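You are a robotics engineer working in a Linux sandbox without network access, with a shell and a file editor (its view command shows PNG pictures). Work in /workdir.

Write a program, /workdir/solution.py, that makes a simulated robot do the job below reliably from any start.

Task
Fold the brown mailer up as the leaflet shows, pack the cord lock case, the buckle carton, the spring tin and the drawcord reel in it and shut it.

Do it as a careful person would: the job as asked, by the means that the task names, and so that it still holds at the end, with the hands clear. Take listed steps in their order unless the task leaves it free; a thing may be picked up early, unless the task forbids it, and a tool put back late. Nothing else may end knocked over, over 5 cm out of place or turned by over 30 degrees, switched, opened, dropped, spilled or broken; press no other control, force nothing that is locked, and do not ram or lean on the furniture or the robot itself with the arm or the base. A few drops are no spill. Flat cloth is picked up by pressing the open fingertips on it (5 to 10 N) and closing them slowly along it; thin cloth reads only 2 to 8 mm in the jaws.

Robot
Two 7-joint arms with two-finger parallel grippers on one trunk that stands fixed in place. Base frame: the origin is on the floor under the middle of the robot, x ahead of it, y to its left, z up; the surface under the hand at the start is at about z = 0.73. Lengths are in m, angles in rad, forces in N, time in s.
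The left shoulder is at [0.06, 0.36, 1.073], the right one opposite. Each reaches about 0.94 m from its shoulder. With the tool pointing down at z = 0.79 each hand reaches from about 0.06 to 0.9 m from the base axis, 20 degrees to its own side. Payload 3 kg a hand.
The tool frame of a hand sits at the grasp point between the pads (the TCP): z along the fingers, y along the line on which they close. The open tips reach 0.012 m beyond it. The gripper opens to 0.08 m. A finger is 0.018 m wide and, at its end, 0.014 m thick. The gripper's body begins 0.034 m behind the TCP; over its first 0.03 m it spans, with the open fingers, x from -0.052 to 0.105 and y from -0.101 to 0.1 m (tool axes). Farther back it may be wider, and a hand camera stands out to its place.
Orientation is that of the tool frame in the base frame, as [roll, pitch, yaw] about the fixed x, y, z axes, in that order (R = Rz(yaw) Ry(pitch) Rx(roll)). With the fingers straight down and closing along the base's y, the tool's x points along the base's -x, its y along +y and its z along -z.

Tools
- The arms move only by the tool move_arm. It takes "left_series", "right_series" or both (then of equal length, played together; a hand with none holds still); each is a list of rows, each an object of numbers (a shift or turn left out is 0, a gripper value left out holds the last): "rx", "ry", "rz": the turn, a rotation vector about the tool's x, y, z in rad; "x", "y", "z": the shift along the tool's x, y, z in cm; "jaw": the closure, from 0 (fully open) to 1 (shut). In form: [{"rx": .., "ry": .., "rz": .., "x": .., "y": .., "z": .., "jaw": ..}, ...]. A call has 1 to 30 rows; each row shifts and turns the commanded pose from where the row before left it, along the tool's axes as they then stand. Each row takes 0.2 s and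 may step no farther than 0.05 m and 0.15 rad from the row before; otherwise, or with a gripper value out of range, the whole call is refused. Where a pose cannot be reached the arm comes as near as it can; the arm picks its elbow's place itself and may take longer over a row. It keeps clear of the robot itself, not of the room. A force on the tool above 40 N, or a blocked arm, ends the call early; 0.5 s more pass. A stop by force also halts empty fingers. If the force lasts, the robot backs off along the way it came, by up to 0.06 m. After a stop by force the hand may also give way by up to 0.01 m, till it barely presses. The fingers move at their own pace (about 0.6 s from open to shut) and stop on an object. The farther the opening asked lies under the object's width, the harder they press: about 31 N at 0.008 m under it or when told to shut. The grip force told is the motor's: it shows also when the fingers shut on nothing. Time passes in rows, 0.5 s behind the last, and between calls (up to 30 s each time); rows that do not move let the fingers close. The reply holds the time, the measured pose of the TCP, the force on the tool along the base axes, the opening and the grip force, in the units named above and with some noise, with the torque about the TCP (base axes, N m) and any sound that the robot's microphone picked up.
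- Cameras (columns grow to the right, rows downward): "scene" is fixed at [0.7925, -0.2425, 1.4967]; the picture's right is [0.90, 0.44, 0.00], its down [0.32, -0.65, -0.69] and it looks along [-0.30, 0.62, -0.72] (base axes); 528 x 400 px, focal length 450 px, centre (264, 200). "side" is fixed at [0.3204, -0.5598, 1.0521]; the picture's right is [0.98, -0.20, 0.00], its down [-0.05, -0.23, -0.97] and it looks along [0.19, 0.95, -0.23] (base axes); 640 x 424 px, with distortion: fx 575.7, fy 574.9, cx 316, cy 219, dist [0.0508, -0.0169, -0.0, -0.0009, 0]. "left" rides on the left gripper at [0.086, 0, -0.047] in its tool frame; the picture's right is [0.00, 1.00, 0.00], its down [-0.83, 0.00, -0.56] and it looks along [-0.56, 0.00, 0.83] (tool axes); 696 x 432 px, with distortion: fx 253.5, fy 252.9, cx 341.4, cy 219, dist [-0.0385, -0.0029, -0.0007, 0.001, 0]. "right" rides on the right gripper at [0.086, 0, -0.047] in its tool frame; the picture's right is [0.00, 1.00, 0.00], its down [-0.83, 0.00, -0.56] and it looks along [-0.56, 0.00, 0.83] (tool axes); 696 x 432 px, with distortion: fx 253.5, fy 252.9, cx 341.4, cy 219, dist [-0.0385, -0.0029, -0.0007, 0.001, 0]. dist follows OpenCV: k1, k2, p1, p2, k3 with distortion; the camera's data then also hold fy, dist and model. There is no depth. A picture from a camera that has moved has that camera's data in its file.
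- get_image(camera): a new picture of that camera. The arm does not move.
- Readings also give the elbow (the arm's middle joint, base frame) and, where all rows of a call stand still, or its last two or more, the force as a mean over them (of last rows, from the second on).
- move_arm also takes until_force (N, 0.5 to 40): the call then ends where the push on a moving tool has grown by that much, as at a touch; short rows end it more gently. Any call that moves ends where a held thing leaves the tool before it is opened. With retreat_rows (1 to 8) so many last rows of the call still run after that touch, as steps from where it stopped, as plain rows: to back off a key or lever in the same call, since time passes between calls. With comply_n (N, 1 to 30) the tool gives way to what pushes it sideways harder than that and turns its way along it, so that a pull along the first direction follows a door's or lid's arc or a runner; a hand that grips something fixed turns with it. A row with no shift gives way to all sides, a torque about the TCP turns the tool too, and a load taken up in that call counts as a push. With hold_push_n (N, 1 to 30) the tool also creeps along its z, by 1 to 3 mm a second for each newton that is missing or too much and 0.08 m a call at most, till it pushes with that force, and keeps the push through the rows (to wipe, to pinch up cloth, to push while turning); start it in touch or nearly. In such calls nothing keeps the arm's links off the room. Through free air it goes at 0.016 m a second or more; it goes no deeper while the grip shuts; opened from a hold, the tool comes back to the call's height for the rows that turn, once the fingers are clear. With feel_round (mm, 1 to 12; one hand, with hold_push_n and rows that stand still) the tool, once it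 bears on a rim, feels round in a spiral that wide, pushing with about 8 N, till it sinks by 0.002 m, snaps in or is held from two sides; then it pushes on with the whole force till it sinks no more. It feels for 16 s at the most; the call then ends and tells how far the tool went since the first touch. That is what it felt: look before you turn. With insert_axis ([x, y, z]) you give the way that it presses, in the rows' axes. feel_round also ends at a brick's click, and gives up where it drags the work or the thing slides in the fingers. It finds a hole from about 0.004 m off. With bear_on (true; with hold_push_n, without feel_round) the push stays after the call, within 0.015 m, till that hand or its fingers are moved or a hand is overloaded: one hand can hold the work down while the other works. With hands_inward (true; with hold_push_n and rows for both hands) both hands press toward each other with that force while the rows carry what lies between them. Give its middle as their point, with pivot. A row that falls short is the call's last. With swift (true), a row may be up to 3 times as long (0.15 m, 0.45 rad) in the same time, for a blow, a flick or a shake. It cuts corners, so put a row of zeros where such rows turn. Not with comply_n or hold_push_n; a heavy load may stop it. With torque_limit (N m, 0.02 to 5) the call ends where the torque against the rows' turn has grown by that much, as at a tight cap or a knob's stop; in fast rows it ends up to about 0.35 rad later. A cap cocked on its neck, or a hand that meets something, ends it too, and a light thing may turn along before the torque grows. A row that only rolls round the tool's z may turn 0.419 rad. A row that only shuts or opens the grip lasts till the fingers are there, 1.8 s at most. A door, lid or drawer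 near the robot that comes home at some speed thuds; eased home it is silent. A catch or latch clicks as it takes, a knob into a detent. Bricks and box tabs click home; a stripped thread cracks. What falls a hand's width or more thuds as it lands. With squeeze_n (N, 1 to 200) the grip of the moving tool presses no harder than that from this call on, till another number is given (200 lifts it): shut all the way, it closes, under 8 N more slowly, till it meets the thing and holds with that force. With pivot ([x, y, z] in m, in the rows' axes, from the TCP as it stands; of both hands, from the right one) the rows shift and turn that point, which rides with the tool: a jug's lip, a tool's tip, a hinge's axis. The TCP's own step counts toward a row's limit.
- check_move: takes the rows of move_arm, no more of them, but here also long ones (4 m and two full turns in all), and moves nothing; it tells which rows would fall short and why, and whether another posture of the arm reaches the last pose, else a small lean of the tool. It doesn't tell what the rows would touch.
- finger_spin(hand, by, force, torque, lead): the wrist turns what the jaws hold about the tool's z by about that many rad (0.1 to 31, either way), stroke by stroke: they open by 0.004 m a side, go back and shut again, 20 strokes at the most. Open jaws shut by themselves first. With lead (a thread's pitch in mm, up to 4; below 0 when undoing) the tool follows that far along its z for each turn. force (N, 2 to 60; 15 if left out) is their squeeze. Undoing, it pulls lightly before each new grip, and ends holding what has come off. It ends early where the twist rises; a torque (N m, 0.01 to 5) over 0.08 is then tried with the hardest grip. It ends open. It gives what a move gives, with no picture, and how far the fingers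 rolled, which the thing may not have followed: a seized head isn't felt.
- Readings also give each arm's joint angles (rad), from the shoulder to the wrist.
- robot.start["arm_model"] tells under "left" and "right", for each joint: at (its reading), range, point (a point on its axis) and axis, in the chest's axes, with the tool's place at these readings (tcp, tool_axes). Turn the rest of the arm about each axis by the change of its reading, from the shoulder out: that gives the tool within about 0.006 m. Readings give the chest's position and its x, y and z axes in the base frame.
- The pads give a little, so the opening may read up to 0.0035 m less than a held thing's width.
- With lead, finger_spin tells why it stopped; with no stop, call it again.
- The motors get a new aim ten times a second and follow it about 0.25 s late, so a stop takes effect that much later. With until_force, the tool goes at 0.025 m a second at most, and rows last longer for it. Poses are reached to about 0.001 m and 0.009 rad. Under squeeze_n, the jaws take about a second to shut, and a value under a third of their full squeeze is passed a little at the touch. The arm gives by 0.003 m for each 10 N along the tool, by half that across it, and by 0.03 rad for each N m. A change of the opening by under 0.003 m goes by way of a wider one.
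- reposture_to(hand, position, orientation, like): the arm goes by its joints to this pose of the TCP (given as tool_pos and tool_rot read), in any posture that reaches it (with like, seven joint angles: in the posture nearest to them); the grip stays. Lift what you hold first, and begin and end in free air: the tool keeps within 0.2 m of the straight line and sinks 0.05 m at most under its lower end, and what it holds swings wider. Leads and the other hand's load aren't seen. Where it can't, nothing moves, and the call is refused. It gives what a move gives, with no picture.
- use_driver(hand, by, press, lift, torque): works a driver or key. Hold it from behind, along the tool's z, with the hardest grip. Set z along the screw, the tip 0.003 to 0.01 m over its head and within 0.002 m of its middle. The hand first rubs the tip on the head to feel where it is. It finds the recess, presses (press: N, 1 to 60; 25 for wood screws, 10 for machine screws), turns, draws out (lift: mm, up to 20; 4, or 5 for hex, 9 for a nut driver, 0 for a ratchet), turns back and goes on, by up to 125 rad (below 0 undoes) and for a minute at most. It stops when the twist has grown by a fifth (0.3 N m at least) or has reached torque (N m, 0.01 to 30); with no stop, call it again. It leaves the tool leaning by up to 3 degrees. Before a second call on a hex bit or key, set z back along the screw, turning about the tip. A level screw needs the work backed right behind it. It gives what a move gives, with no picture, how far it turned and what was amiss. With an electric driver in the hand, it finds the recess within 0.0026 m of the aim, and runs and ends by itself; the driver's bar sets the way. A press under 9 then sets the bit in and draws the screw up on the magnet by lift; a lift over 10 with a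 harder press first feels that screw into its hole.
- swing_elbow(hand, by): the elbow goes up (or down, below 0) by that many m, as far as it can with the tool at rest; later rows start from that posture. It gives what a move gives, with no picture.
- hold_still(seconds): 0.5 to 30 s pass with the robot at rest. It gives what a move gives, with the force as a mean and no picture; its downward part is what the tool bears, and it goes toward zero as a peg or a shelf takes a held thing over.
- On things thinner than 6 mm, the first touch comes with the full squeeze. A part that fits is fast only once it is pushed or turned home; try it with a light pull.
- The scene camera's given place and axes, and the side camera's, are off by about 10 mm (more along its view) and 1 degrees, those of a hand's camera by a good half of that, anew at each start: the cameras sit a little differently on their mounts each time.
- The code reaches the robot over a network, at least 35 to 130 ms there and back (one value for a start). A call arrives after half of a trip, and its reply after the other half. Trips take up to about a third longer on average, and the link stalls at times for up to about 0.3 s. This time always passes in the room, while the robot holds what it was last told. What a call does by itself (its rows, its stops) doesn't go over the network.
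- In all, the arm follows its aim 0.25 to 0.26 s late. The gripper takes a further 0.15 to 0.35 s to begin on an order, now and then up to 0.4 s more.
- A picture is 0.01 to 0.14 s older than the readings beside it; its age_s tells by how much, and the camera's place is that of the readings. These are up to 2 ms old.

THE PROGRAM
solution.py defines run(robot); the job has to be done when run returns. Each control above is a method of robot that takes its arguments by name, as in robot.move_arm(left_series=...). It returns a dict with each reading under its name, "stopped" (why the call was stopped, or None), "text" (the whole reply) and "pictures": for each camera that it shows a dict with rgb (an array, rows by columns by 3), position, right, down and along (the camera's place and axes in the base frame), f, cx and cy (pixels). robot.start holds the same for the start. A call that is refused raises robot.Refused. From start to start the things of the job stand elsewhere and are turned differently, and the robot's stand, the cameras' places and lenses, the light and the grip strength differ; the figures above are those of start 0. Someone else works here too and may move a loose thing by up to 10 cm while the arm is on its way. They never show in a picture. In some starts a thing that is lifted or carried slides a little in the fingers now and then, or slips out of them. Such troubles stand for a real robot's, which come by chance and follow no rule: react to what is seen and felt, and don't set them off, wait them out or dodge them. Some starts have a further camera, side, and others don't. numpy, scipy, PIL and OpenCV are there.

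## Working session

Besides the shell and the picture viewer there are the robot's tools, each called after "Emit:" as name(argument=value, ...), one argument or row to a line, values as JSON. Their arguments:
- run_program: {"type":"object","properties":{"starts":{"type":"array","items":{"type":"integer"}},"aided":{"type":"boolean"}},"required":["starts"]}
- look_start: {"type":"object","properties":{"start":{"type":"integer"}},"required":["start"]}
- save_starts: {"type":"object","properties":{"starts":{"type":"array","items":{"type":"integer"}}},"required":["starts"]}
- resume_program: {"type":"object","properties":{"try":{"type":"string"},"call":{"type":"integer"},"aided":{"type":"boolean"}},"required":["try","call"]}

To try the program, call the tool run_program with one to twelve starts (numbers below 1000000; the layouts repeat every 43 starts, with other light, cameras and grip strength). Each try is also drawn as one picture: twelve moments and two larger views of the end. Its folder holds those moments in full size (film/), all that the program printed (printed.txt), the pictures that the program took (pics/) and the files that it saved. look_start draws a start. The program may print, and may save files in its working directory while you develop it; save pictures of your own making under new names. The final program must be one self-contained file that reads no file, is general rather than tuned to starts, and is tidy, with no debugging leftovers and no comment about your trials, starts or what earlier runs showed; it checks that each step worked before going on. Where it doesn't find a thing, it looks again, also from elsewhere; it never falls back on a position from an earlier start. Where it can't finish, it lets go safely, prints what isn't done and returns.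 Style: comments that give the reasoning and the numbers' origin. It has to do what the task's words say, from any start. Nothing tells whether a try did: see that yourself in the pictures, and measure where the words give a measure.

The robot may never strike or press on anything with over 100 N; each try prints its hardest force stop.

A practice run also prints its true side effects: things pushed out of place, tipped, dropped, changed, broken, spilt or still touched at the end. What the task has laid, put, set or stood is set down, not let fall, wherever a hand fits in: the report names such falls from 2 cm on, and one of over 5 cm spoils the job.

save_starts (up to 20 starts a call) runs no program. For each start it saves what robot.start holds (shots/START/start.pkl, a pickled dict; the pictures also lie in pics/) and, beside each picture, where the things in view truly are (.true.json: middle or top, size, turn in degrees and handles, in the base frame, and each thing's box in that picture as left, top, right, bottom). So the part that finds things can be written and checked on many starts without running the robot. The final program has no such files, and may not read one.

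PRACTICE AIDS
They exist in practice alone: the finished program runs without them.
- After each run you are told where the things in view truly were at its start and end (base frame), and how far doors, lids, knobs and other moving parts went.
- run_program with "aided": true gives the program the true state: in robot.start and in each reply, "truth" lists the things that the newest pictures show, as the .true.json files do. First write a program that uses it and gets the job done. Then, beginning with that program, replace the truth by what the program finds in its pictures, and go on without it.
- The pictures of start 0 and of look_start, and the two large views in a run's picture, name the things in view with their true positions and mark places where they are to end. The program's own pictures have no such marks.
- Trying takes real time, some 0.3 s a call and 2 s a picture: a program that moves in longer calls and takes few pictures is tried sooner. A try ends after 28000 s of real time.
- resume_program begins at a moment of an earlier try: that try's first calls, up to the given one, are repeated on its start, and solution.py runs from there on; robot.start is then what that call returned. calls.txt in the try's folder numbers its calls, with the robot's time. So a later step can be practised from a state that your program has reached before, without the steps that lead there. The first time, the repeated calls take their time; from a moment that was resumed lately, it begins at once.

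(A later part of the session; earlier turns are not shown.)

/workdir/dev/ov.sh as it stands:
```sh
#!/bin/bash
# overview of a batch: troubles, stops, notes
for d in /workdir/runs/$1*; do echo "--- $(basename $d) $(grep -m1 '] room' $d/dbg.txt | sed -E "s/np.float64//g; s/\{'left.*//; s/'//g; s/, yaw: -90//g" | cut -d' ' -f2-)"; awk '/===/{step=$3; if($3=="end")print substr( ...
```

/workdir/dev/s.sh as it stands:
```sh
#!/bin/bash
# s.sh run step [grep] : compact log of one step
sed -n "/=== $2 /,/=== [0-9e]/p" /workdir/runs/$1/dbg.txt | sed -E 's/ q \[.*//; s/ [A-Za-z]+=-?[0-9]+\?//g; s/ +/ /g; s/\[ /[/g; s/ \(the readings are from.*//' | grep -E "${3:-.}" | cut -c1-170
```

```bash
cd /workdir; dev/ov.sh 076; dev/s.sh 076_start197 7 | head -150
```

```text
--- 076_start172 room 306.0 648.0 766.0 {x: 420, y: 128.0} {x: 490, y: 128.0} 
[384] === end t=730 real 618 rP=82 rbe=90? rO=90 rI=97? rW=95 rfe=90? B=88? L=93? F=89? lbe=90 lO=90 lW=94 lP=93 lI=86 lfe=90 T=86? M(-1,-1,1) y-0 t0
--- 076_start174 room 356.0 552.0 836.0 {x: 420, y: 32.0} {x: 491.0, y: 32.0} 
[389] === end t=725 real 617 B=88? F=89? lO=90 rO=90 lbe=90? rbe=90? lfe=90 lP=91 rfe=90 L=93? lI=88 rP=89 rW=96 rI=90 lW=94 T=86? M(1,-1,1) y-1 t0
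--- 076_start176 room 356.0 552.0 810.0 {x: 420, y: 32.0} {x: 491.0, y: 32.0} 
[372] === end t=707 real 600 lW=94 lbe=90 L=94? B=87? T=85? lO=90 lP=90 rW=94 lI=89 F=89? lfe=90 rO=90 rfe=90? rbe=90? rP=93 rI=87 M(0,-1,1) y-1 t0
--- 076_start177 room 256.0 648.0 724.0 {x: (383.0), y: 128.0} {x: 490, y: 128.0} 
  3: [70] STOP stopped in row 4 (right hand): the force on the tool passed its limit at 40 N 
  6: folding in the right ears: the right outer wall stands at 4 degrees
  9: packing the spring tin: the spring tin is not in the jaws
[439] === end t=798 real 678 rO=90 rbe=90? rP=80 rI=99 B=85? rfe=90 rW=95 F=89? L=95? lbe=89? lO=90 lW=93 lP=89 lI=91 lfe=90 T=84? M(-0,-1,1) y-0 t0
--- 076_start180 room 304.0 602.0 780.0 {x: 420, y: 82.0} {x: 490, y: 82.0} 
  8: [233] STOP stopped in row 5 (left hand): the force on the tool passed its limit at 45 N 
  8: rolling in the left wall: the left flap has slipped past the finger
[398] === end t=774 real 683 B=85? rbe=90? lI=91 rW=96 lfe=90 L=95? lP=88 rO=90 rP=87 lO=90 lbe=89 F=89? lW=94 rI=93 rfe=90? T=84? M(1,-1,1) y0 t0
--- 076_start191 room 354.0 648.0 844.0 {x: 420, y: 128.0} {x: 490, y: 128.0} 
  2: [50] STOP stopped in row 8 (left hand): the force on the tool passed its limit at 40 N 
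  2: raising the front wall: stopped in row 8 (left hand): the force on the tool passed its limit at 40 N 
[405] === end t=763 real 629 rO=90 rP=83 rbe=90? rI=96 rfe=90? B=88? rW=93 F=89? L=93? lfe=90 lO=90 lP=95 T=86? lI=85 lbe=90 lW=96 M(-1,-0,2) y-1 t0
--- 076_start192 room 254.0 652.0 750.0 {x: (403.0), y: 132.0} {x: 490, y: 132.0} 
  9: packing the spring tin: the spring tin is not in the jaws
[410] === end t=781 real 675 rbe=90? rO=90 B=85? rP=82 rW=96 rI=97 L=95? rfe=90? F=89? T=84? lO=90 lbe=89 lP=90 lfe=90 lI=90 lW=94 M(-0,0,1) y-0 t0
--- 076_start193 room 306.0 604.0 758.0 {x: 420, y: 84.0} {x: 490, y: 84.0} 
[365] === end t=699 real 606 rbe=90? rW=95 B=88? L=92? rO=90 rP=89 rI=91 T=87? rfe=90? lbe=90 F=89? lO=90 lfe=90 lP=88 lW=95 lI=91 M(1,-2,1) y0 t0
--- 076_start197 room 352.0 650.0 842.0 {x: 420, y: 130.0} {x: 490, y: 130.0} 
  2: [28] STOP stopped in row 5 (left hand): the force on the tool passed its limit at 40 N 
  2: raising the front wall: stopped in row 5 (left hand): the force on the tool passed its limit at 40 N 
  7: [211] STOP stopped in row 13 (right hand): the force on the tool passed its limit at 41 N 
  7: rolling in the right wall: the right hand fell short
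  7: [216] STOP stopped in row 2 (right hand): the force on the tool changed by as much as was asked
  7: rolling in the right wall: the right inner wall is jammed
  7: rolling in the right wall: the right inner wall is jammed
  7: rolling in the right wall: the right inner wall is jammed
  7: rolling in the right wall: the right inner wall is jammed
  7: rolling in the right wall: the right inner wall is jammed
  7: Not done: rolling in the right wall
[336] === end t=666 real 589 rbe=79? rP=30 rI=66 rO=54? B=75? rfe=70 L=4 F=64? lfe=66? lO=40? lbe=73 M(4,-1,1) y1 t0
--- 076_start199 room 256.0 602.0 688.0 {x: (351.0), y: 82.0} {x: (486.0), y: 82.0} 
  1: [18] STOP stopped in row 3 (left hand): the force on the tool passed its limit at 40 N 
  2: [51] STOP stopped in row 6 (left hand): the force on the tool passed its limit at 40 N 
  2: raising the front wall: stopped in row 6 (left hand): the force on the tool passed its limit at 40 N 
  2: [52] STOP stopped in row 1 (left hand): the force on the tool passed its limit at 40 N 
[412] === end t=776 real 657 B=88? rbe=90? L=94? rW=93 rO=90 lbe=90? rP=94 lW=94 T=86? F=89? lO=90 lfe=90 lP=91 lI=88 rI=86 rfe=90 M(1,-1,1) y0 t0
--- 076_start201 room 354.0 550.0 836.0 {x: 420, y: 30.0} {x: 490, y: 30.0} 
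  3: [86] STOP stopped in row 6 (right hand): the force on the tool passed its limit at 40 N 
  8: [260] STOP stopped in row 3 (left hand): the force on the tool passed its limit at 40 N 
[392] === end t=754 real 658 B=86? rbe=89 rO=90 F=89? rP=86 L=96? rfe=90? lbe=89 lO=90 rW=96 rI=94 lfe=90? T=83? lP=89 lI=90 lW=94 M(1,-1,1) y0 t0
--- 076_start205 room 354.0 648.0 844.0 {x: 420, y: 128.0} {x: 490, y: 128.0} 
[363] === end t=720 real 629 rfe=90? F=89? rO=90 rP=86 rI=93 rbe=90? lfe=90 B=86? lO=90 lP=89 lI=91 lbe=89 rW=96 lW=92 L=95? T=84? M(1,-0,1) y1 t0
[192] === 7 rolling in the right wall t=370 real 352
[193] swing:898 l [-109 113 290] e [0.6 0.5 0. ] F [0.2 -1. 0.3] w 49.7 | B=68 L=4 lbe=73 M(-0,-1,1) y1 t0
[194] swing l cost 0.5 [0.2 -0. -0.1 2.2 0. 0.9 1.8] DIFFERS [0.1 -0. 0.1 2.2 0. 0.9 1.8]
[195] LOOK l 0.96 err(-1.6,0.1) -0.4 F62(-8) lfe73(+6) rfe73(+5)
[196] approach:1018 l [-123 112 199] e [-0. -0.5 0.9] F [-0.3 -0.9 0.2] w 59.5 | B=68 L=4 lfe=67 lO=38 lbe=73 M(2,-0,1) y0 t0
[197] pinch:1526 l [-74 102 151] e [-0.6 0.1 -0.3] F [0.4 0.1 0.2] w 59.5 | B=68 L=4 lfe=67 lO=38 lbe=73 M(2,-0,1) y0 t0
[198] pinch:1527 l [-74 102 151] e [-1.1 -0.3 0.3] F [0.7 -0.8 1.5] w 2.6 | B=68 L=10 lfe=67 lO=38 lbe=73 M(1,3,2) y-1 t1
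[199] hold_lid:1690 l [-74 102 153] e [-1.6 -0.3 -0.8] F [-0.5 -0.1 2.4] w 2.6 | B=71 L=7 lfe=67 lO=38 lbe=73 M(0,6,1) y0 t0
[200] hold_lid:1692 l [-74 102 147] e [-1.5 1.8 4.7] F [-1.8 2.4 10.5] w 2.6 | B=70 L=10 lfe=67 lO=38 lbe=73 M(0,7,3) y0 t2
[201] hold_lid:1693 l [-74 77 153] e [-0.6 1.5 2.3] F [-1.9 1.8 7.4] w 2.6 | B=80 lfe=67 lO=38 lbe=73 M(2,2,2) y0 t0
[202] swing:898 r [216 -42 299] e [0.4 1. 0.5] F [0.3 -0.5 0.5] w 0.0 | B=80 lfe=67 lO=38 lbe=73 M(2,2,1) y1 t0
[203] swing r cost 59.6 [-1.4 0.4 2. 2.3 -0.4 1. -0.7] 
[204] LOOK r 0.91 err(1.9,0.1) 0.3 F66(-5) lfe73(+6) rfe73(+5) rO40(-3)
[205] approach:1018 r [226 -28 94] e [-3.3 -0.7 2.5] F [0.1 -0.3 0.2] w 0.0 | rO=38 B=79 rfe=68 L=4 lbe=73 M(-2,-0,2) y-0 t0
[207] fold_right_flap:1936 r [99 -67 92] e [0.7 -0.4 -0.5] F [0.4 1. 0.3] w 65.6 | rbe=89 rP=5 rI=5 rO=88 rfe=89 L=3 F=64 lbe=73 M(-16,-2,2) y-0 t0
[208] fold_right_flap:1937 l [-74 52 153] e [-0.5 -0.1 1.6] F [-0.3 0.4 2.2] w 2.6 | rbe=89 rP=5 rI=4 rO=89 rfe=89 L=6 lbe=78 M(-11,-7,2) y0 t0
[209] fold_right_flap:1938 r [81 -31 73] e [1.9 0.3 1. ] F [3.9 -0.3 3.2] w 65.6 | rbe=96 rP=35 rI=10 rO=91 rfe=95 L=6 F=64 M(-16,-6,1) y-0 t0
[210] fold_right_flap:1940 r [74 -35 57] e [-0.5 5.1 12.7] F [3. 4.5 25.9] w 56.3 | rbe=136 rP=52 rI=49 rO=94 rfe=106 L=8 F=65 M(-17,-12,1) y-1 t0
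[211] STOP stopped in row 13 (right hand): the force on the tool passed its limit at 41 N
[212] after_stop:758 r [72 -22 47] e [-1.3 0.3 3.3] F [-3.1 -3.2 4.1] w 50.3 | rbe=89 rP=34 rI=97 rO=88 rfe=89 L=9 F=65 M(-12,-8,1) y1 t0
[212] fold_right_flap:1941 r [72 -22 47] e [-1.3 0.3 3.3] F [-3.1 -3.2 4.1] w 50.3 | rbe=89 rP=34 rI=97 rO=88 rfe=89 L=9 F=65 M(-12,-8,1) y1 t0
[213] seat_wall:1873 r [74 -20 49] e [0. 0. 0.] F [-21.9 -1.5 23.8] w 33.3 | rbe=89 rP=28 rI=108 rO=89 rfe=89 L=9 F=65 M(-5,-8,1) y3 t0
rolling in the right wall: the right hand fell short
[214] release:1036 l [-116 50 211] e [-0. 1.3 -0.1] F [-0.4 0.4 -0.1] w 50.0 | rbe=89 rP=27 rI=109 rO=89 B=79 rfe=89 F=65 M(5,-6,1) y2 t0
[215] let_go:1053 l [-116 50 292] e [-0.4 0.4 -1.5] F [-0.7 -1.1 -0.2] w 50.0 | rbe=89 rP=27 rI=109 rO=89 B=79 rfe=89 L=5 F=65 M(5,-6,1) y2 t0
[216] STOP stopped in row 2 (right hand): the force on the tool changed by as much as was asked; the commanded pose now lies on the row's line, as far along as t
[216] set_down:1043 r [80 -18 50] e [0. 0. 0.] F [-1.1 -1. 2.7] w 32.6 | rbe=89 rP=26 rI=109 rO=89 B=78 rfe=89 L=5 F=66 M(1,-4,2) y2 t0
[217] release:1036 r [83 -19 125] e [-1. -1.7 -2.6] F [-0.1 -0.1 0.2] w 79.7 | rbe=79 rP=29 rI=64 rO=54 B=76 rfe=70 L=5 F=66 M(-4,-4,1) y1 t0
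[218] let_go:1053 r [83 -19 292] e [-5.4 1.4 -0.7] F [0.2 0.2 0.3] w 79.7 | rP=29 rI=64 rfe=70 L=5 lbe=73 M(-4,-4,1) y1 t0
[219] swing r cost 0.4 [-0.1 -1. 0. 2.8 0. 1.4 -0.1] 
[220] swing:898 l [-116 51 292] e [-1.1 -0.8 0.4] F [-0.3 -0.5 0.9] w 50.0 | B=76 L=5 lfe=67 lO=38 lbe=73 M(-0,-5,1) y1 t0
[221] swing l cost 0.8 [0.1 -0.3 -0.1 2.5 -0. 1. -1.5] 
[222] swing r cost 0.2 [0.6 -0.1 0. 2.2 0. 1. -1. ] 
[224] LOOK lr 0.98 err(0.3,0.1) -0.0 F66(+0) R0(+0) B76(-0) L5(+1) lfe73(+6) lO38(+1) rbe73(-6) rfe73(+3) rO54(+0) rP55(+26) rI49(-15)
[225] swing l cost 1.3 [0.4 -0. -0.2 2.2 0. 0.9 1.8] DIFFERS [0.2 -0. 0. 2.2 0. 0.9 1.8]
[226] LOOK l 0.96 err(-2.0,0.5) -0.0 lfe73(+6) rbe73(-6) rfe73(+3) rP55(+26) rI49(-15)
[227] approach:1018 l [-123 93 205] e [0.2 0.5 -0.6] F [0.2 0.5 -0.1] w 60.2 | B=76 L=5 lfe=67 lO=38 lbe=73 M(2,-1,1) y0 t0
[228] pinch:1526 l [-74 85 156] e [-1.6 1. 0.4] F [-0. -0.1 -0.6] w 60.2 | B=76 L=5 lfe=67 lO=38 lbe=73 M(2,-1,1) y0 t0
[229] pinch:1527 l [-74 85 156] e [-1.2 0.9 0.6] F [-0.3 0.1 1.4] w 2.8 | B=76 L=5 lfe=67 lO=38 lbe=73 M(2,0,1) y0 t0
[230] hold_lid:1692 l [-74 85 152] e [-1.2 2. 4. ] F [-0.1 1.6 8.9] w 2.8 | B=74 L=7 lfe=67 lO=38 lbe=73 M(2,0,2) y0 t0
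[231] hold_lid:1693 l [-74 77 153] e [-1.3 3.1 3.7] F [0.3 2.2 7.3] w 2.8 | B=78 L=4 lfe=67 lO=38 lbe=73 M(2,0,1) y0 t0
[232] swing r cost 5.5 [2.1 0.4 -1.5 2.1 0.5 1.1 0.4] 
[233] LOOK r 0.98 err(1.4,-0.9) 0.6 lfe73(+6) rbe73(-6) rfe73(+3) rP50(+21) rI45(-19)
[234] approach:1018 r [116 -22 102] e [-0.8 -1.8 0.9] F [0.3 0.2 1. ] w 79.7 | rbe=79 rP=29 rI=64 rO=54 rfe=70 L=4 lbe=73 M(-1,1,2) y-1 t0
[235] push_curled:1851 r [71 -22 83] e [-0.9 -0.4 -0.1] F [1.1 -0.6 -1.5] w 80.1 | rbe=88 rP=29 rI=64 rO=86 rfe=87 L=4 F=64 M(-1,-0,2) y-1 t0
[236] push_curled:1852 r [72 -22 47] e [-0.3 -0.7 0.7] F [-1.3 0.1 2.1] w 50.3 | rbe=89 rP=29 rI=99 rO=88 B=78 rfe=89 L=5 F=64 M(-2,-1,1) y-1 t0
[237] seat_wall:1873 r [87 -22 34] e [-7.6 0.5 10.1] F [-12.5 -1.6 20.6] w 33.8 | rbe=89 rP=27 rI=112 rO=90 B=77 rfe=89 L=5 F=64 M(2,-1,1) y0 t0
[238] seat_wall:1874 r [88 -22 32] e [-8.5 0.6 12.1] F [-12. -0.6 25.5] w 33.4 | rbe=89 rP=28 rI=112 rO=90 B=77 rfe=89 L=5 F=64 M(2,-1,1) y0 t0
[239] seat_wall:1876 r [88 -22 32] e [-8.4 0.6 12.4] F [-10.1 -2.6 24.9] w 34.2 | rbe=89 rP=29 rI=109 rO=89 B=77 rfe=89 L=5 F=64 M(2,-1,1) y0 t0
rolling in the right wall: the right inner wall is jammed
[240] release:1036 l [-116 83 210] e [-0.4 0.2 0.9] F [-0.4 0.2 0.2] w 50.2 | rbe=89 rP=30 rI=109 rO=89 B=78 rfe=89 F=65 M(6,-2,1) y1 t0
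[241] let_go:1053 l [-116 83 290] e [-0.4 -0.1 -0.1] F [-0.7 0. -0.2] w 50.2 | rbe=89 rP=30 rI=109 rO=89 B=78 rfe=89 L=4 F=65 M(6,-2,1) y1 t0
[242] release:1036 r [88 -22 107] e [-1.3 -0.6 -1.2] F [-1.1 0.7 -0.6] w 79.9 | rbe=79 rP=29 rI=65 rO=54 B=75 rfe=70 L=4 F=65 M(6,-1,1) y0 t0
[243] let_go:1053 r [88 -22 290] e [-3.5 -1. -0.7] F [-0.8 0.5 -0.2] w 79.9 | rbe=79 rP=29 rI=65 rfe=70 L=4 lbe=73 M(6,-1,1) y0 t0
[244] swing l cost 1.7 [0.1 -0.3 -0.1 2.5 -0. 1. -1.5] 
[245] swing r cost 0.3 [0.6 -0.1 0. 2.2 0. 1. -1. ] 
[247] LOOK lr 0.97 err(0.9,-0.7) -0.4 F65(+0) R0(+0) B75(-0) L5(+0) lfe73(+6) lO39(+2) rbe73(-6) rfe73(+3) rO54(+0) rP54(+25) rI46(-19)
[248] swing l cost 1.4 [0.3 -0. -0.1 2.2 0. 0.9 1.9] 
[249] LOOK l 0.94 err(-1.1,0.2) -0.4 F62(-3) lfe73(+6) rbe73(-6) rfe73(+3) rP54(+25) rI46(-19)
[250] approach:1018 l [-123 99 204] e [0.4 -0.5 -0.1] F [0.5 -0.4 1.2] w 60.3 | B=75 L=4 lfe=66 lO=39 lbe=73 M(1,-0,1) y0 t0
[251] pinch:1526 l [-74 89 155] e [-0.4 1. 0.4] F [-0.4 -0.1 -0.5] w 60.3 | B=75 L=4 lfe=66 lO=39 lbe=73 M(1,-0,1) y0 t0
[252] pinch:1527 l [-74 89 155] e [-0.6 1. 0.7] F [-0.3 0.2 0.6] w 3.1 | B=74 L=5 lfe=66 lO=39 lbe=73 M(1,-0,1) y0 t0
[253] hold_lid:1692 l [-74 89 151] e [-0.5 2.1 4.4] F [0.9 1.6 8.8] w 3.1 | B=73 L=7 lfe=66 lO=39 lbe=73 M(1,-0,2) y0 t0
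[254] hold_lid:1693 l [-74 77 153] e [-0.6 2.3 4.6] F [0.2 1.8 9.1] w 3.0 | B=79 L=4 lfe=66 lO=39 lbe=73 M(1,-0,2) y0 t0
[255] swing r cost 3.6 [2.1 0.4 -1.5 2.1 0.5 1.1 0.4] 
[256] LOOK r 0.98 err(1.6,-0.8) 0.2 lfe73(+6) rbe73(-6) rfe73(+3) rP52(+23) rI44(-22)
[257] approach:1018 r [116 -22 102] e [-2.1 -1. 1. ] F [-0.1 0.9 0.2] w 79.9 | rbe=79 rP=29 rI=65 rO=54 rfe=70 L=4 lbe=73 M(-2,1,2) y-0 t0
[258] push_curled:1851 r [71 -22 83] e [0.6 -0.5 -1.6] F [0.9 -0.1 -0.8] w 79.9 | rbe=88 rP=29 rI=65 rO=84 rfe=87 L=4 F=64 M(-2,1,2) y-0 t0
[259] push_curled:1852 r [72 -22 47] e [-1.3 -0.7 0.8] F [-3.3 0. 2.3] w 50.2 | rbe=89 rP=26 rI=102 rO=88 B=79 rfe=88 L=4 F=64 M(-2,-0,1) y-0 t0
[260] seat_wall:1873 r [87 -22 34] e [-7.5 0.9 7.6] F [-13.9 2.2 14.6] w 40.4 | rbe=89 rP=27 rI=110 rO=89 B=77 rfe=89 L=5 F=64 M(3,1,1) y2 t0
[261] seat_wall:1874 r [88 -22 32] e [-8.1 0.7 9. ] F [-13.8 1.5 16.7] w 40.1 | rbe=89 rP=28 rI=110 rO=89 B=77 rfe=89 L=5 F=64 M(3,1,1) y2 t0
[262] seat_wall:1876 r [88 -22 32] e [-8.1 0.7 8.9] F [-14.2 1.5 17.2] w 40.1 | rbe=89 rP=28 rI=109 rO=89 B=77 rfe=89 L=5 F=64 M(4,1,1) y2 t0
rolling in the right wall: the right inner wall is jammed
[263] release:1036 l [-116 83 210] e [0.8 -0.2 -1.2] F [0.6 -0. 0.1] w 50.4 | rbe=89 rP=29 rI=108 rO=89 B=77 rfe=89 F=64 M(10,-0,1) y1 t0
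[264] let_go:1053 l [-116 83 290] e [0.5 0.4 -0.3] F [-0.4 -0.1 0. ] w 50.4 | rbe=89 rP=29 rI=108 rO=89 B=77 rfe=89 L=5 F=64 M(10,-0,1) y1 t0
[265] release:1036 r [88 -22 107] e [0.7 -1.6 -1.2] F [-0.1 1.1 -0.7] w 80.0 | rbe=79 rP=29 rI=65 rO=54 B=75 rfe=70 L=5 F=64 M(3,-0,1) y-0 t0
[266] let_go:1053 r [88 -22 290] e [-2.4 0.4 0.1] F [-0.1 0.8 -0.2] w 80.0 | rbe=79 rP=29 rI=65 rfe=70 L=5 lbe=73 M(3,-0,1) y-0 t0
[267] swing l cost 1.5 [0.1 -0.3 -0.1 2.5 -0. 1. -1.5] 
[268] swing r cost 0.3 [0.6 -0.1 0. 2.2 0. 1. -1. ] 
[270] LOOK lr 0.99 err(0.3,-0.0) 0.2 F65(+0) R0(+0) B74(-1) L5(+1) lfe73(+6) lO40(+1) rbe73(-6) rfe73(+3) rO54(-0) rP51(+22) rI48(-18)
[271] swing l cost 1.6 [0.3 -0. -0.1 2.2 0. 0.9 1.9] 
[272] LOOK l 0.95 err(-1.6,0.9) 0.3 F62(-3) lfe73(+6) rbe73(-6) rfe73(+3) rP51(+22) rI48(-18)
[273] approach:1018 l [-123 97 204] e [0.3 0.1 -0.1] F [-0.4 0.5 0.6] w 60.1 | B=75 L=5 lfe=66 lO=39 lbe=73 M(2,-1,1) y-0 t0
[274] pinch:1526 l [-74 89 155] e [-0.3 0. -1. ] F [-0.3 0. 0.6] w 60.1 | B=75 L=5 lfe=66 lO=39 lbe=73 M(2,-1,1) y-0 t0
[275] pinch:1527 l [-74 89 155] e [-0.3 -0.2 -1. ] F [-0.3 0.4 0.1] w 2.8 | B=75 L=5 lfe=66 lO=39 lbe=73 M(2,0,1) y-0 t0
[276] hold_lid:1692 l [-74 89 151] e [-0.5 0.8 2.7] F [1. 0.7 7.3] w 2.8 | B=74 L=6 lfe=66 lO=39 lbe=73 M(2,0,2) y-0 t0
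[277] hold_lid:1693 l [-74 77 153] e [-0.4 1.5 2.6] F [1.9 2.8 6.6] w 2.8 | B=79 L=4 lfe=66 lO=39 lbe=73 M(2,0,1) y-0 t0
[278] swing r cost 2.7 [2.2 0.4 -1.5 2.1 0.5 1.1 0.4] 
[279] LOOK r 0.98 err(1.0,-1.0) -0.1 lfe73(+7) rbe73(-6) rfe73(+3) rP50(+21) rI46(-20)
[280] approach:1018 r [116 -22 102] e [-0. -1.6 -1. ] F [-0.4 -0.1 0.1] w 80.0 | rbe=79 rP=29 rI=65 rO=53 rfe=70 L=3 lbe=73 M(-1,1,2) y0 t0
[281] push_curled:1851 r [71 -22 83] e [-0.4 0.8 0.5] F [1. 0.1 -1.8] w 80.1 | rbe=88 rP=29 rI=65 rO=85 rfe=87 L=4 F=64 M(-2,0,2) y-1 t1
[282] push_curled:1852 r [72 -22 47] e [-2.2 0.8 1.8] F [-2.4 1. 3.3] w 50.3 | rbe=89 rP=20 rI=106 rO=88 B=79 rfe=88 L=4 F=64 M(-1,0,1) y0 t0
[283] seat_wall:1873 r [87 -22 34] e [-7.2 1.4 7.8] F [-13.3 0.8 15.6] w 39.9 | rbe=89 rP=29 rI=108 rO=89 B=77 rfe=89 L=5 F=64 M(4,-0,1) y1 t0
[284] seat_wall:1874 r [88 -22 32] e [-7.8 1.3 9.1] F [-13.8 0.3 17.5] w 39.7 | rbe=89 rP=29 rI=108 rO=89 B=77 rfe=89 L=5 F=64 M(4,-0,1) y1 t0
[285] seat_wall:1876 r [88 -22 32] e [-7.7 1.3 9.1] F [-13.7 0.9 17.1] w 39.7 | rbe=89 rP=29 rI=108 rO=89 B=77 rfe=89 L=5 F=64 M(4,-0,1) y1 t0
rolling in the right wall: the right inner wall is jammed
[286] release:1036 l [-116 83 210] e [-0.5 0.8 -0.8] F [0. 0.8 -0.5] w 49.6 | rbe=89 rP=29 rI=108 rO=89 B=77 rfe=89 F=64 M(10,-0,1) y2 t0
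[287] let_go:1053 l [-116 83 290] e [-0.3 -0. -0.3] F [-0.5 1.1 0.4] w 49.6 | rbe=89 rP=29 rI=108 rO=89 B=77 rfe=89 L=5 F=64 M(11,-0,1) y2 t0
[288] release:1036 r [88 -22 107] e [0.3 -0. -1.3] F [0.5 0.4 0. ] w 79.5 | rbe=79 rP=29 rI=65 rO=54 B=75 rfe=70 L=5 F=64 M(4,-0,1) y0 t0
[289] let_go:1053 r [88 -22 290] e [-1.1 -0.3 -1.2] F [0.8 0.7 0.2] w 79.5 | rbe=79 rP=29 rI=65 rfe=70 L=5 lbe=73 M(4,-0,1) y0 t0
[290] swing l cost 1.4 [0.1 -0.3 -0.1 2.5 -0. 1. -1.5] 
[291] swing r cost 0.3 [0.6 -0.1 0. 2.2 0. 1. -1. ] 
[293] LOOK lr 0.98 err(0.6,-0.9) -0.2 F65(+1) R0(+0) B74(-1) L6(+1) lfe73(+7) lO41(+1) rbe73(-6) rfe73(+3) rO54(-0) rP53(+24) rI49(-16)
[294] swing l cost 2.2 [0.3 -0. -0.1 2.2 0. 0.9 1.9] 
[295] LOOK l 0.95 err(-1.7,0.0) -0.1 F62(-3) lfe73(+7) rbe73(-6) rfe73(+3) rP53(+24) rI49(-16)
[296] approach:1018 l [-123 97 204] e [0.1 0.2 -0.2] F [-0.3 -0.2 -0.2] w 59.2 | B=75 L=5 lfe=66 lO=40 lbe=73 M(2,-0,1) y0 t0
[297] pinch:1526 l [-74 89 155] e [-0. 0.5 -0.3] F [0.2 0.1 0.2] w 59.2 | B=75 L=5 lfe=66 lO=40 lbe=73 M(2,-0,1) y0 t0
[298] pinch:1527 l [-74 89 155] e [-0.1 0.2 -0.1] F [-0.1 -0.2 1. ] w 3.0 | B=75 L=5 lfe=66 lO=40 lbe=73 M(2,-0,1) y0 t0
[299] hold_lid:1690 l [-74 89 157] e [-1.2 -0.4 -0.2] F [-0.3 -1.6 0.4] w 3.0 | B=75 L=4 lfe=66 lO=40 lbe=73 M(1,1,2) y0 t1
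[300] hold_lid:1692 l [-74 89 151] e [-0.2 1.4 4.3] F [-1.4 0.8 7.5] w 3.0 | B=74 L=6 lfe=66 lO=40 lbe=73 M(2,2,2) y0 t0
[301] hold_lid:1693 l [-74 77 153] e [-0.4 1.7 3.9] F [1.6 3.2 9.2] w 2.9 | B=80 L=3 lfe=66 lO=40 lbe=74 M(2,2,2) y0 t0
[302] swing r cost 5.2 [2.1 0.4 -1.5 2.1 0.5 1.1 0.4] 
[303] LOOK r 0.98 err(1.3,-0.9) 0.7 lfe73(+7) rbe73(-6) rfe73(+3) rO51(-3) rP50(+20) rI47(-19)
[304] approach:1018 r [116 -22 102] e [3. -1.1 -0.1] F [1. 0.3 0.7] w 79.5 | rbe=79 rP=29 rI=65 rO=51 rfe=68 lbe=74 M(-1,1,2) y-1 t0
[305] push_curled:1851 r [71 -22 83] e [-0.2 0.2 0.3] F [1.8 0.1 -1.3] w 79.9 | rbe=88 rP=29 rI=65 rO=85 rfe=87 L=3 F=64 M(-2,-0,2) y-1 t0
[306] push_curled:1852 r [72 -22 47] e [0.4 0.6 0.2] F [-0.1 0.6 1.1] w 51.0 | rbe=89 rP=28 rI=101 rO=88 B=80 rfe=89 F=64 M(-2,-1,1) y-1 t0
[307] seat_wall:1873 r [87 -22 34] e [-6.9 0.9 7.3] F [-13.6 1.1 12.9] w 40.8 | rbe=89 rP=28 rI=108 rO=89 B=77 rfe=89 L=5 F=64 M(5,-2,1) y1 t0
[308] seat_wall:1874 r [88 -22 32] e [-7.7 0.7 8.5] F [-14.7 2.7 15.6] w 40.2 | rbe=89 rP=29 rI=109 rO=89 B=77 rfe=89 L=5 F=64 M(5,-2,1) y1 t0
[309] seat_wall:1876 r [88 -22 32] e [-7.6 0.7 8.4] F [-14.8 1.6 16. ] w 40.2 | rbe=89 rP=29 rI=109 rO=89 B=77 rfe=89 L=5 F=64 M(5,-2,1) y1 t0
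rolling in the right wall: the right inner wall is jammed
[310] release:1036 l [-116 83 210] e [-0.1 -1.4 0.3] F [0.3 0.3 -0.4] w 50.4 | rbe=89 rP=29 rI=108 rO=89 B=78 rfe=89 F=64 M(12,-0,1) y2 t0
[311] let_go:1053 l [-116 83 289] e [-0.5 -1.5 0. ] F [-0.2 0. 0.3] w 50.4 | rbe=89 rP=29 rI=108 rO=89 B=78 rfe=89 L=5 F=64 M(12,-0,1) y2 t0
[312] release:1036 r [88 -22 107] e [0.4 -0.1 -1.2] F [-0.2 0. 0.2] w 79.8 | rbe=79 rP=29 rI=66 rO=54 B=75 rfe=70 L=5 F=64 M(3,-0,1) y0 t0
[313] let_go:1053 r [88 -22 289] e [-0.2 -1.3 -0.9] F [-0.4 0. -0.1] w 79.8 | rbe=79 rP=29 rI=66 rfe=70 L=5 lbe=73 M(3,-0,1) y0 t0
[314] swing l cost 1.5 [0.1 -0.3 -0.1 2.5 -0. 1. -1.5] 
[315] swing r cost 0.3 [0.6 -0.1 0. 2.2 0. 1. -1. ] 
[317] LOOK lr 0.99 err(0.7,-0.7) 0.2 F65(+1) R0(+0) B75(-0) L6(+1) lfe73(+7) lO40(+1) rbe73(-6) rfe73(+3) rO54(+0) rP47(+18) rI61(-4)
[318] swing l cost 1.3 [0.3 0. -0.1 2.2 0. 1. 1.9] 
[319] LOOK l 0.94 err(-1.4,0.2) 0.2 F62(-3) lfe73(+7) rbe73(-6) rfe73(+3) rP47(+18) rI61(-4)
[320] approach:1018 l [-123 95 204] e [0. -0.3 -0.6] F [-0.1 -0.2 -0.5] w 60.0 | B=75 L=5 lfe=66 lO=40 lbe=73 M(1,-0,1) y-0 t0
[321] pinch:1526 l [-74 87 156] e [0.4 -0.3 0.1] F [-0.9 -0.6 -0.1] w 60.0 | B=75 L=5 lfe=66 lO=40 lbe=73 M(1,-0,1) y-0 t0
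[322] pinch:1527 l [-74 87 156] e [0.4 -0.8 -0. ] F [0. 0.4 0.3] w 2.9 | B=76 L=5 lfe=66 lO=40 lbe=73 M(1,-0,2) y-0 t0
[323] hold_lid:1692 l [-74 87 152] e [0.4 1.5 3.3] F [1.2 1.3 10. ] w 2.9 | B=73 L=7 lfe=66 lO=40 lbe=73 M(1,-0,2) y-0 t0
[324] hold_lid:1693 l [-74 77 153] e [-0.1 1.5 3.4] F [1. 2.5 8.9] w 2.9 | B=79 L=4 lfe=66 lO=40 lbe=73 M(1,-0,2) y-0 t0
[325] swing r cost 3.7 [2.1 0.4 -1.5 2.1 0.5 1.1 0.4] 
[326] LOOK r 0.98 err(1.1,-1.1) -0.3 lfe73(+7) rbe73(-6) rfe73(+3) rP42(+12) rI56(-9)
[327] approach:1018 r [116 -22 102] e [-0.1 -0.2 1.7] F [0. 0.2 -0.1] w 79.8 | rbe=79 rP=29 rI=66 rO=54 rfe=70 L=4 lbe=73 M(-1,1,2) y0 t0
[328] push_curled:1851 r [71 -22 83] e [0.1 0.8 1. ] F [1.8 0.2 -0.1] w 79.8 | rbe=88 rP=29 rI=65 rO=85 rfe=87 L=4 F=64 M(-1,0,2) y-1 t1
[329] push_curled:1852 r [72 -22 47] e [-0.7 0.2 1.2] F [-0.7 1.3 1.1] w 50.3 | rbe=89 rP=27 rI=100 rO=88 B=78 rfe=88 L=4 F=64 M(-1,0,1) y-1 t0
[330] seat_wall:1873 r [87 -22 34] e [-7. 0.8 7.5] F [-14.5 0.7 12.3] w 41.1 | rbe=89 rP=28 rI=109 rO=89 B=76 rfe=89 L=6 F=64 M(4,-0,1) y1 t0
[331] seat_wall:1874 r [88 -22 32] e [-7.7 0.7 8.6] F [-13.7 -1.1 16. ] w 40.1 | rbe=89 rP=28 rI=109 rO=89 B=76 rfe=89 L=6 F=64 M(5,-0,1) y1 t0
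[332] seat_wall:1876 r [88 -22 32] e [-7.7 0.8 8.5] F [-13.8 -0.2 15.6] w 40.1 | rbe=89 rP=29 rI=109 rO=89 B=76 rfe=89 L=6 F=64 M(5,-0,1) y1 t0
rolling in the right wall: the right inner wall is jammed
[333] release:1036 l [-116 83 210] e [0.6 1.1 0.1] F [-0.7 -0.3 -0.6] w 50.7 | rbe=89 rP=29 rI=108 rO=89 B=78 rfe=89 F=64 M(10,-1,1) y2 t0
[334] let_go:1053 l [-116 83 290] e [0.2 -1.5 -0.8] F [0.7 0.2 -0.1] w 50.7 | rbe=89 rP=29 rI=108 rO=89 B=78 rfe=89 L=4 F=64 M(10,-1,1) y2 t0
[335] release:1036 r [88 -22 107] e [1.5 0.4 1. ] F [0.2 -0.3 -0.5] w 80.0 | rbe=79 rP=30 rI=66 rO=54 B=75 rfe=70 L=4 F=64 M(2,0,1) y0 t0
[336] let_go:1053 r [88 -22 290] e [-0.6 -0.8 -0.9] F [0.2 -0.2 0.3] w 80.0 | rP=30 rI=66 rfe=70 L=4 lbe=73 M(2,0,1) y0 t0
Not done: rolling in the right wall
[336] === end t=666 real 589 rP=30 rI=66 rfe=70 L=4 lbe=73 M(4,-1,1) y1 t0
```

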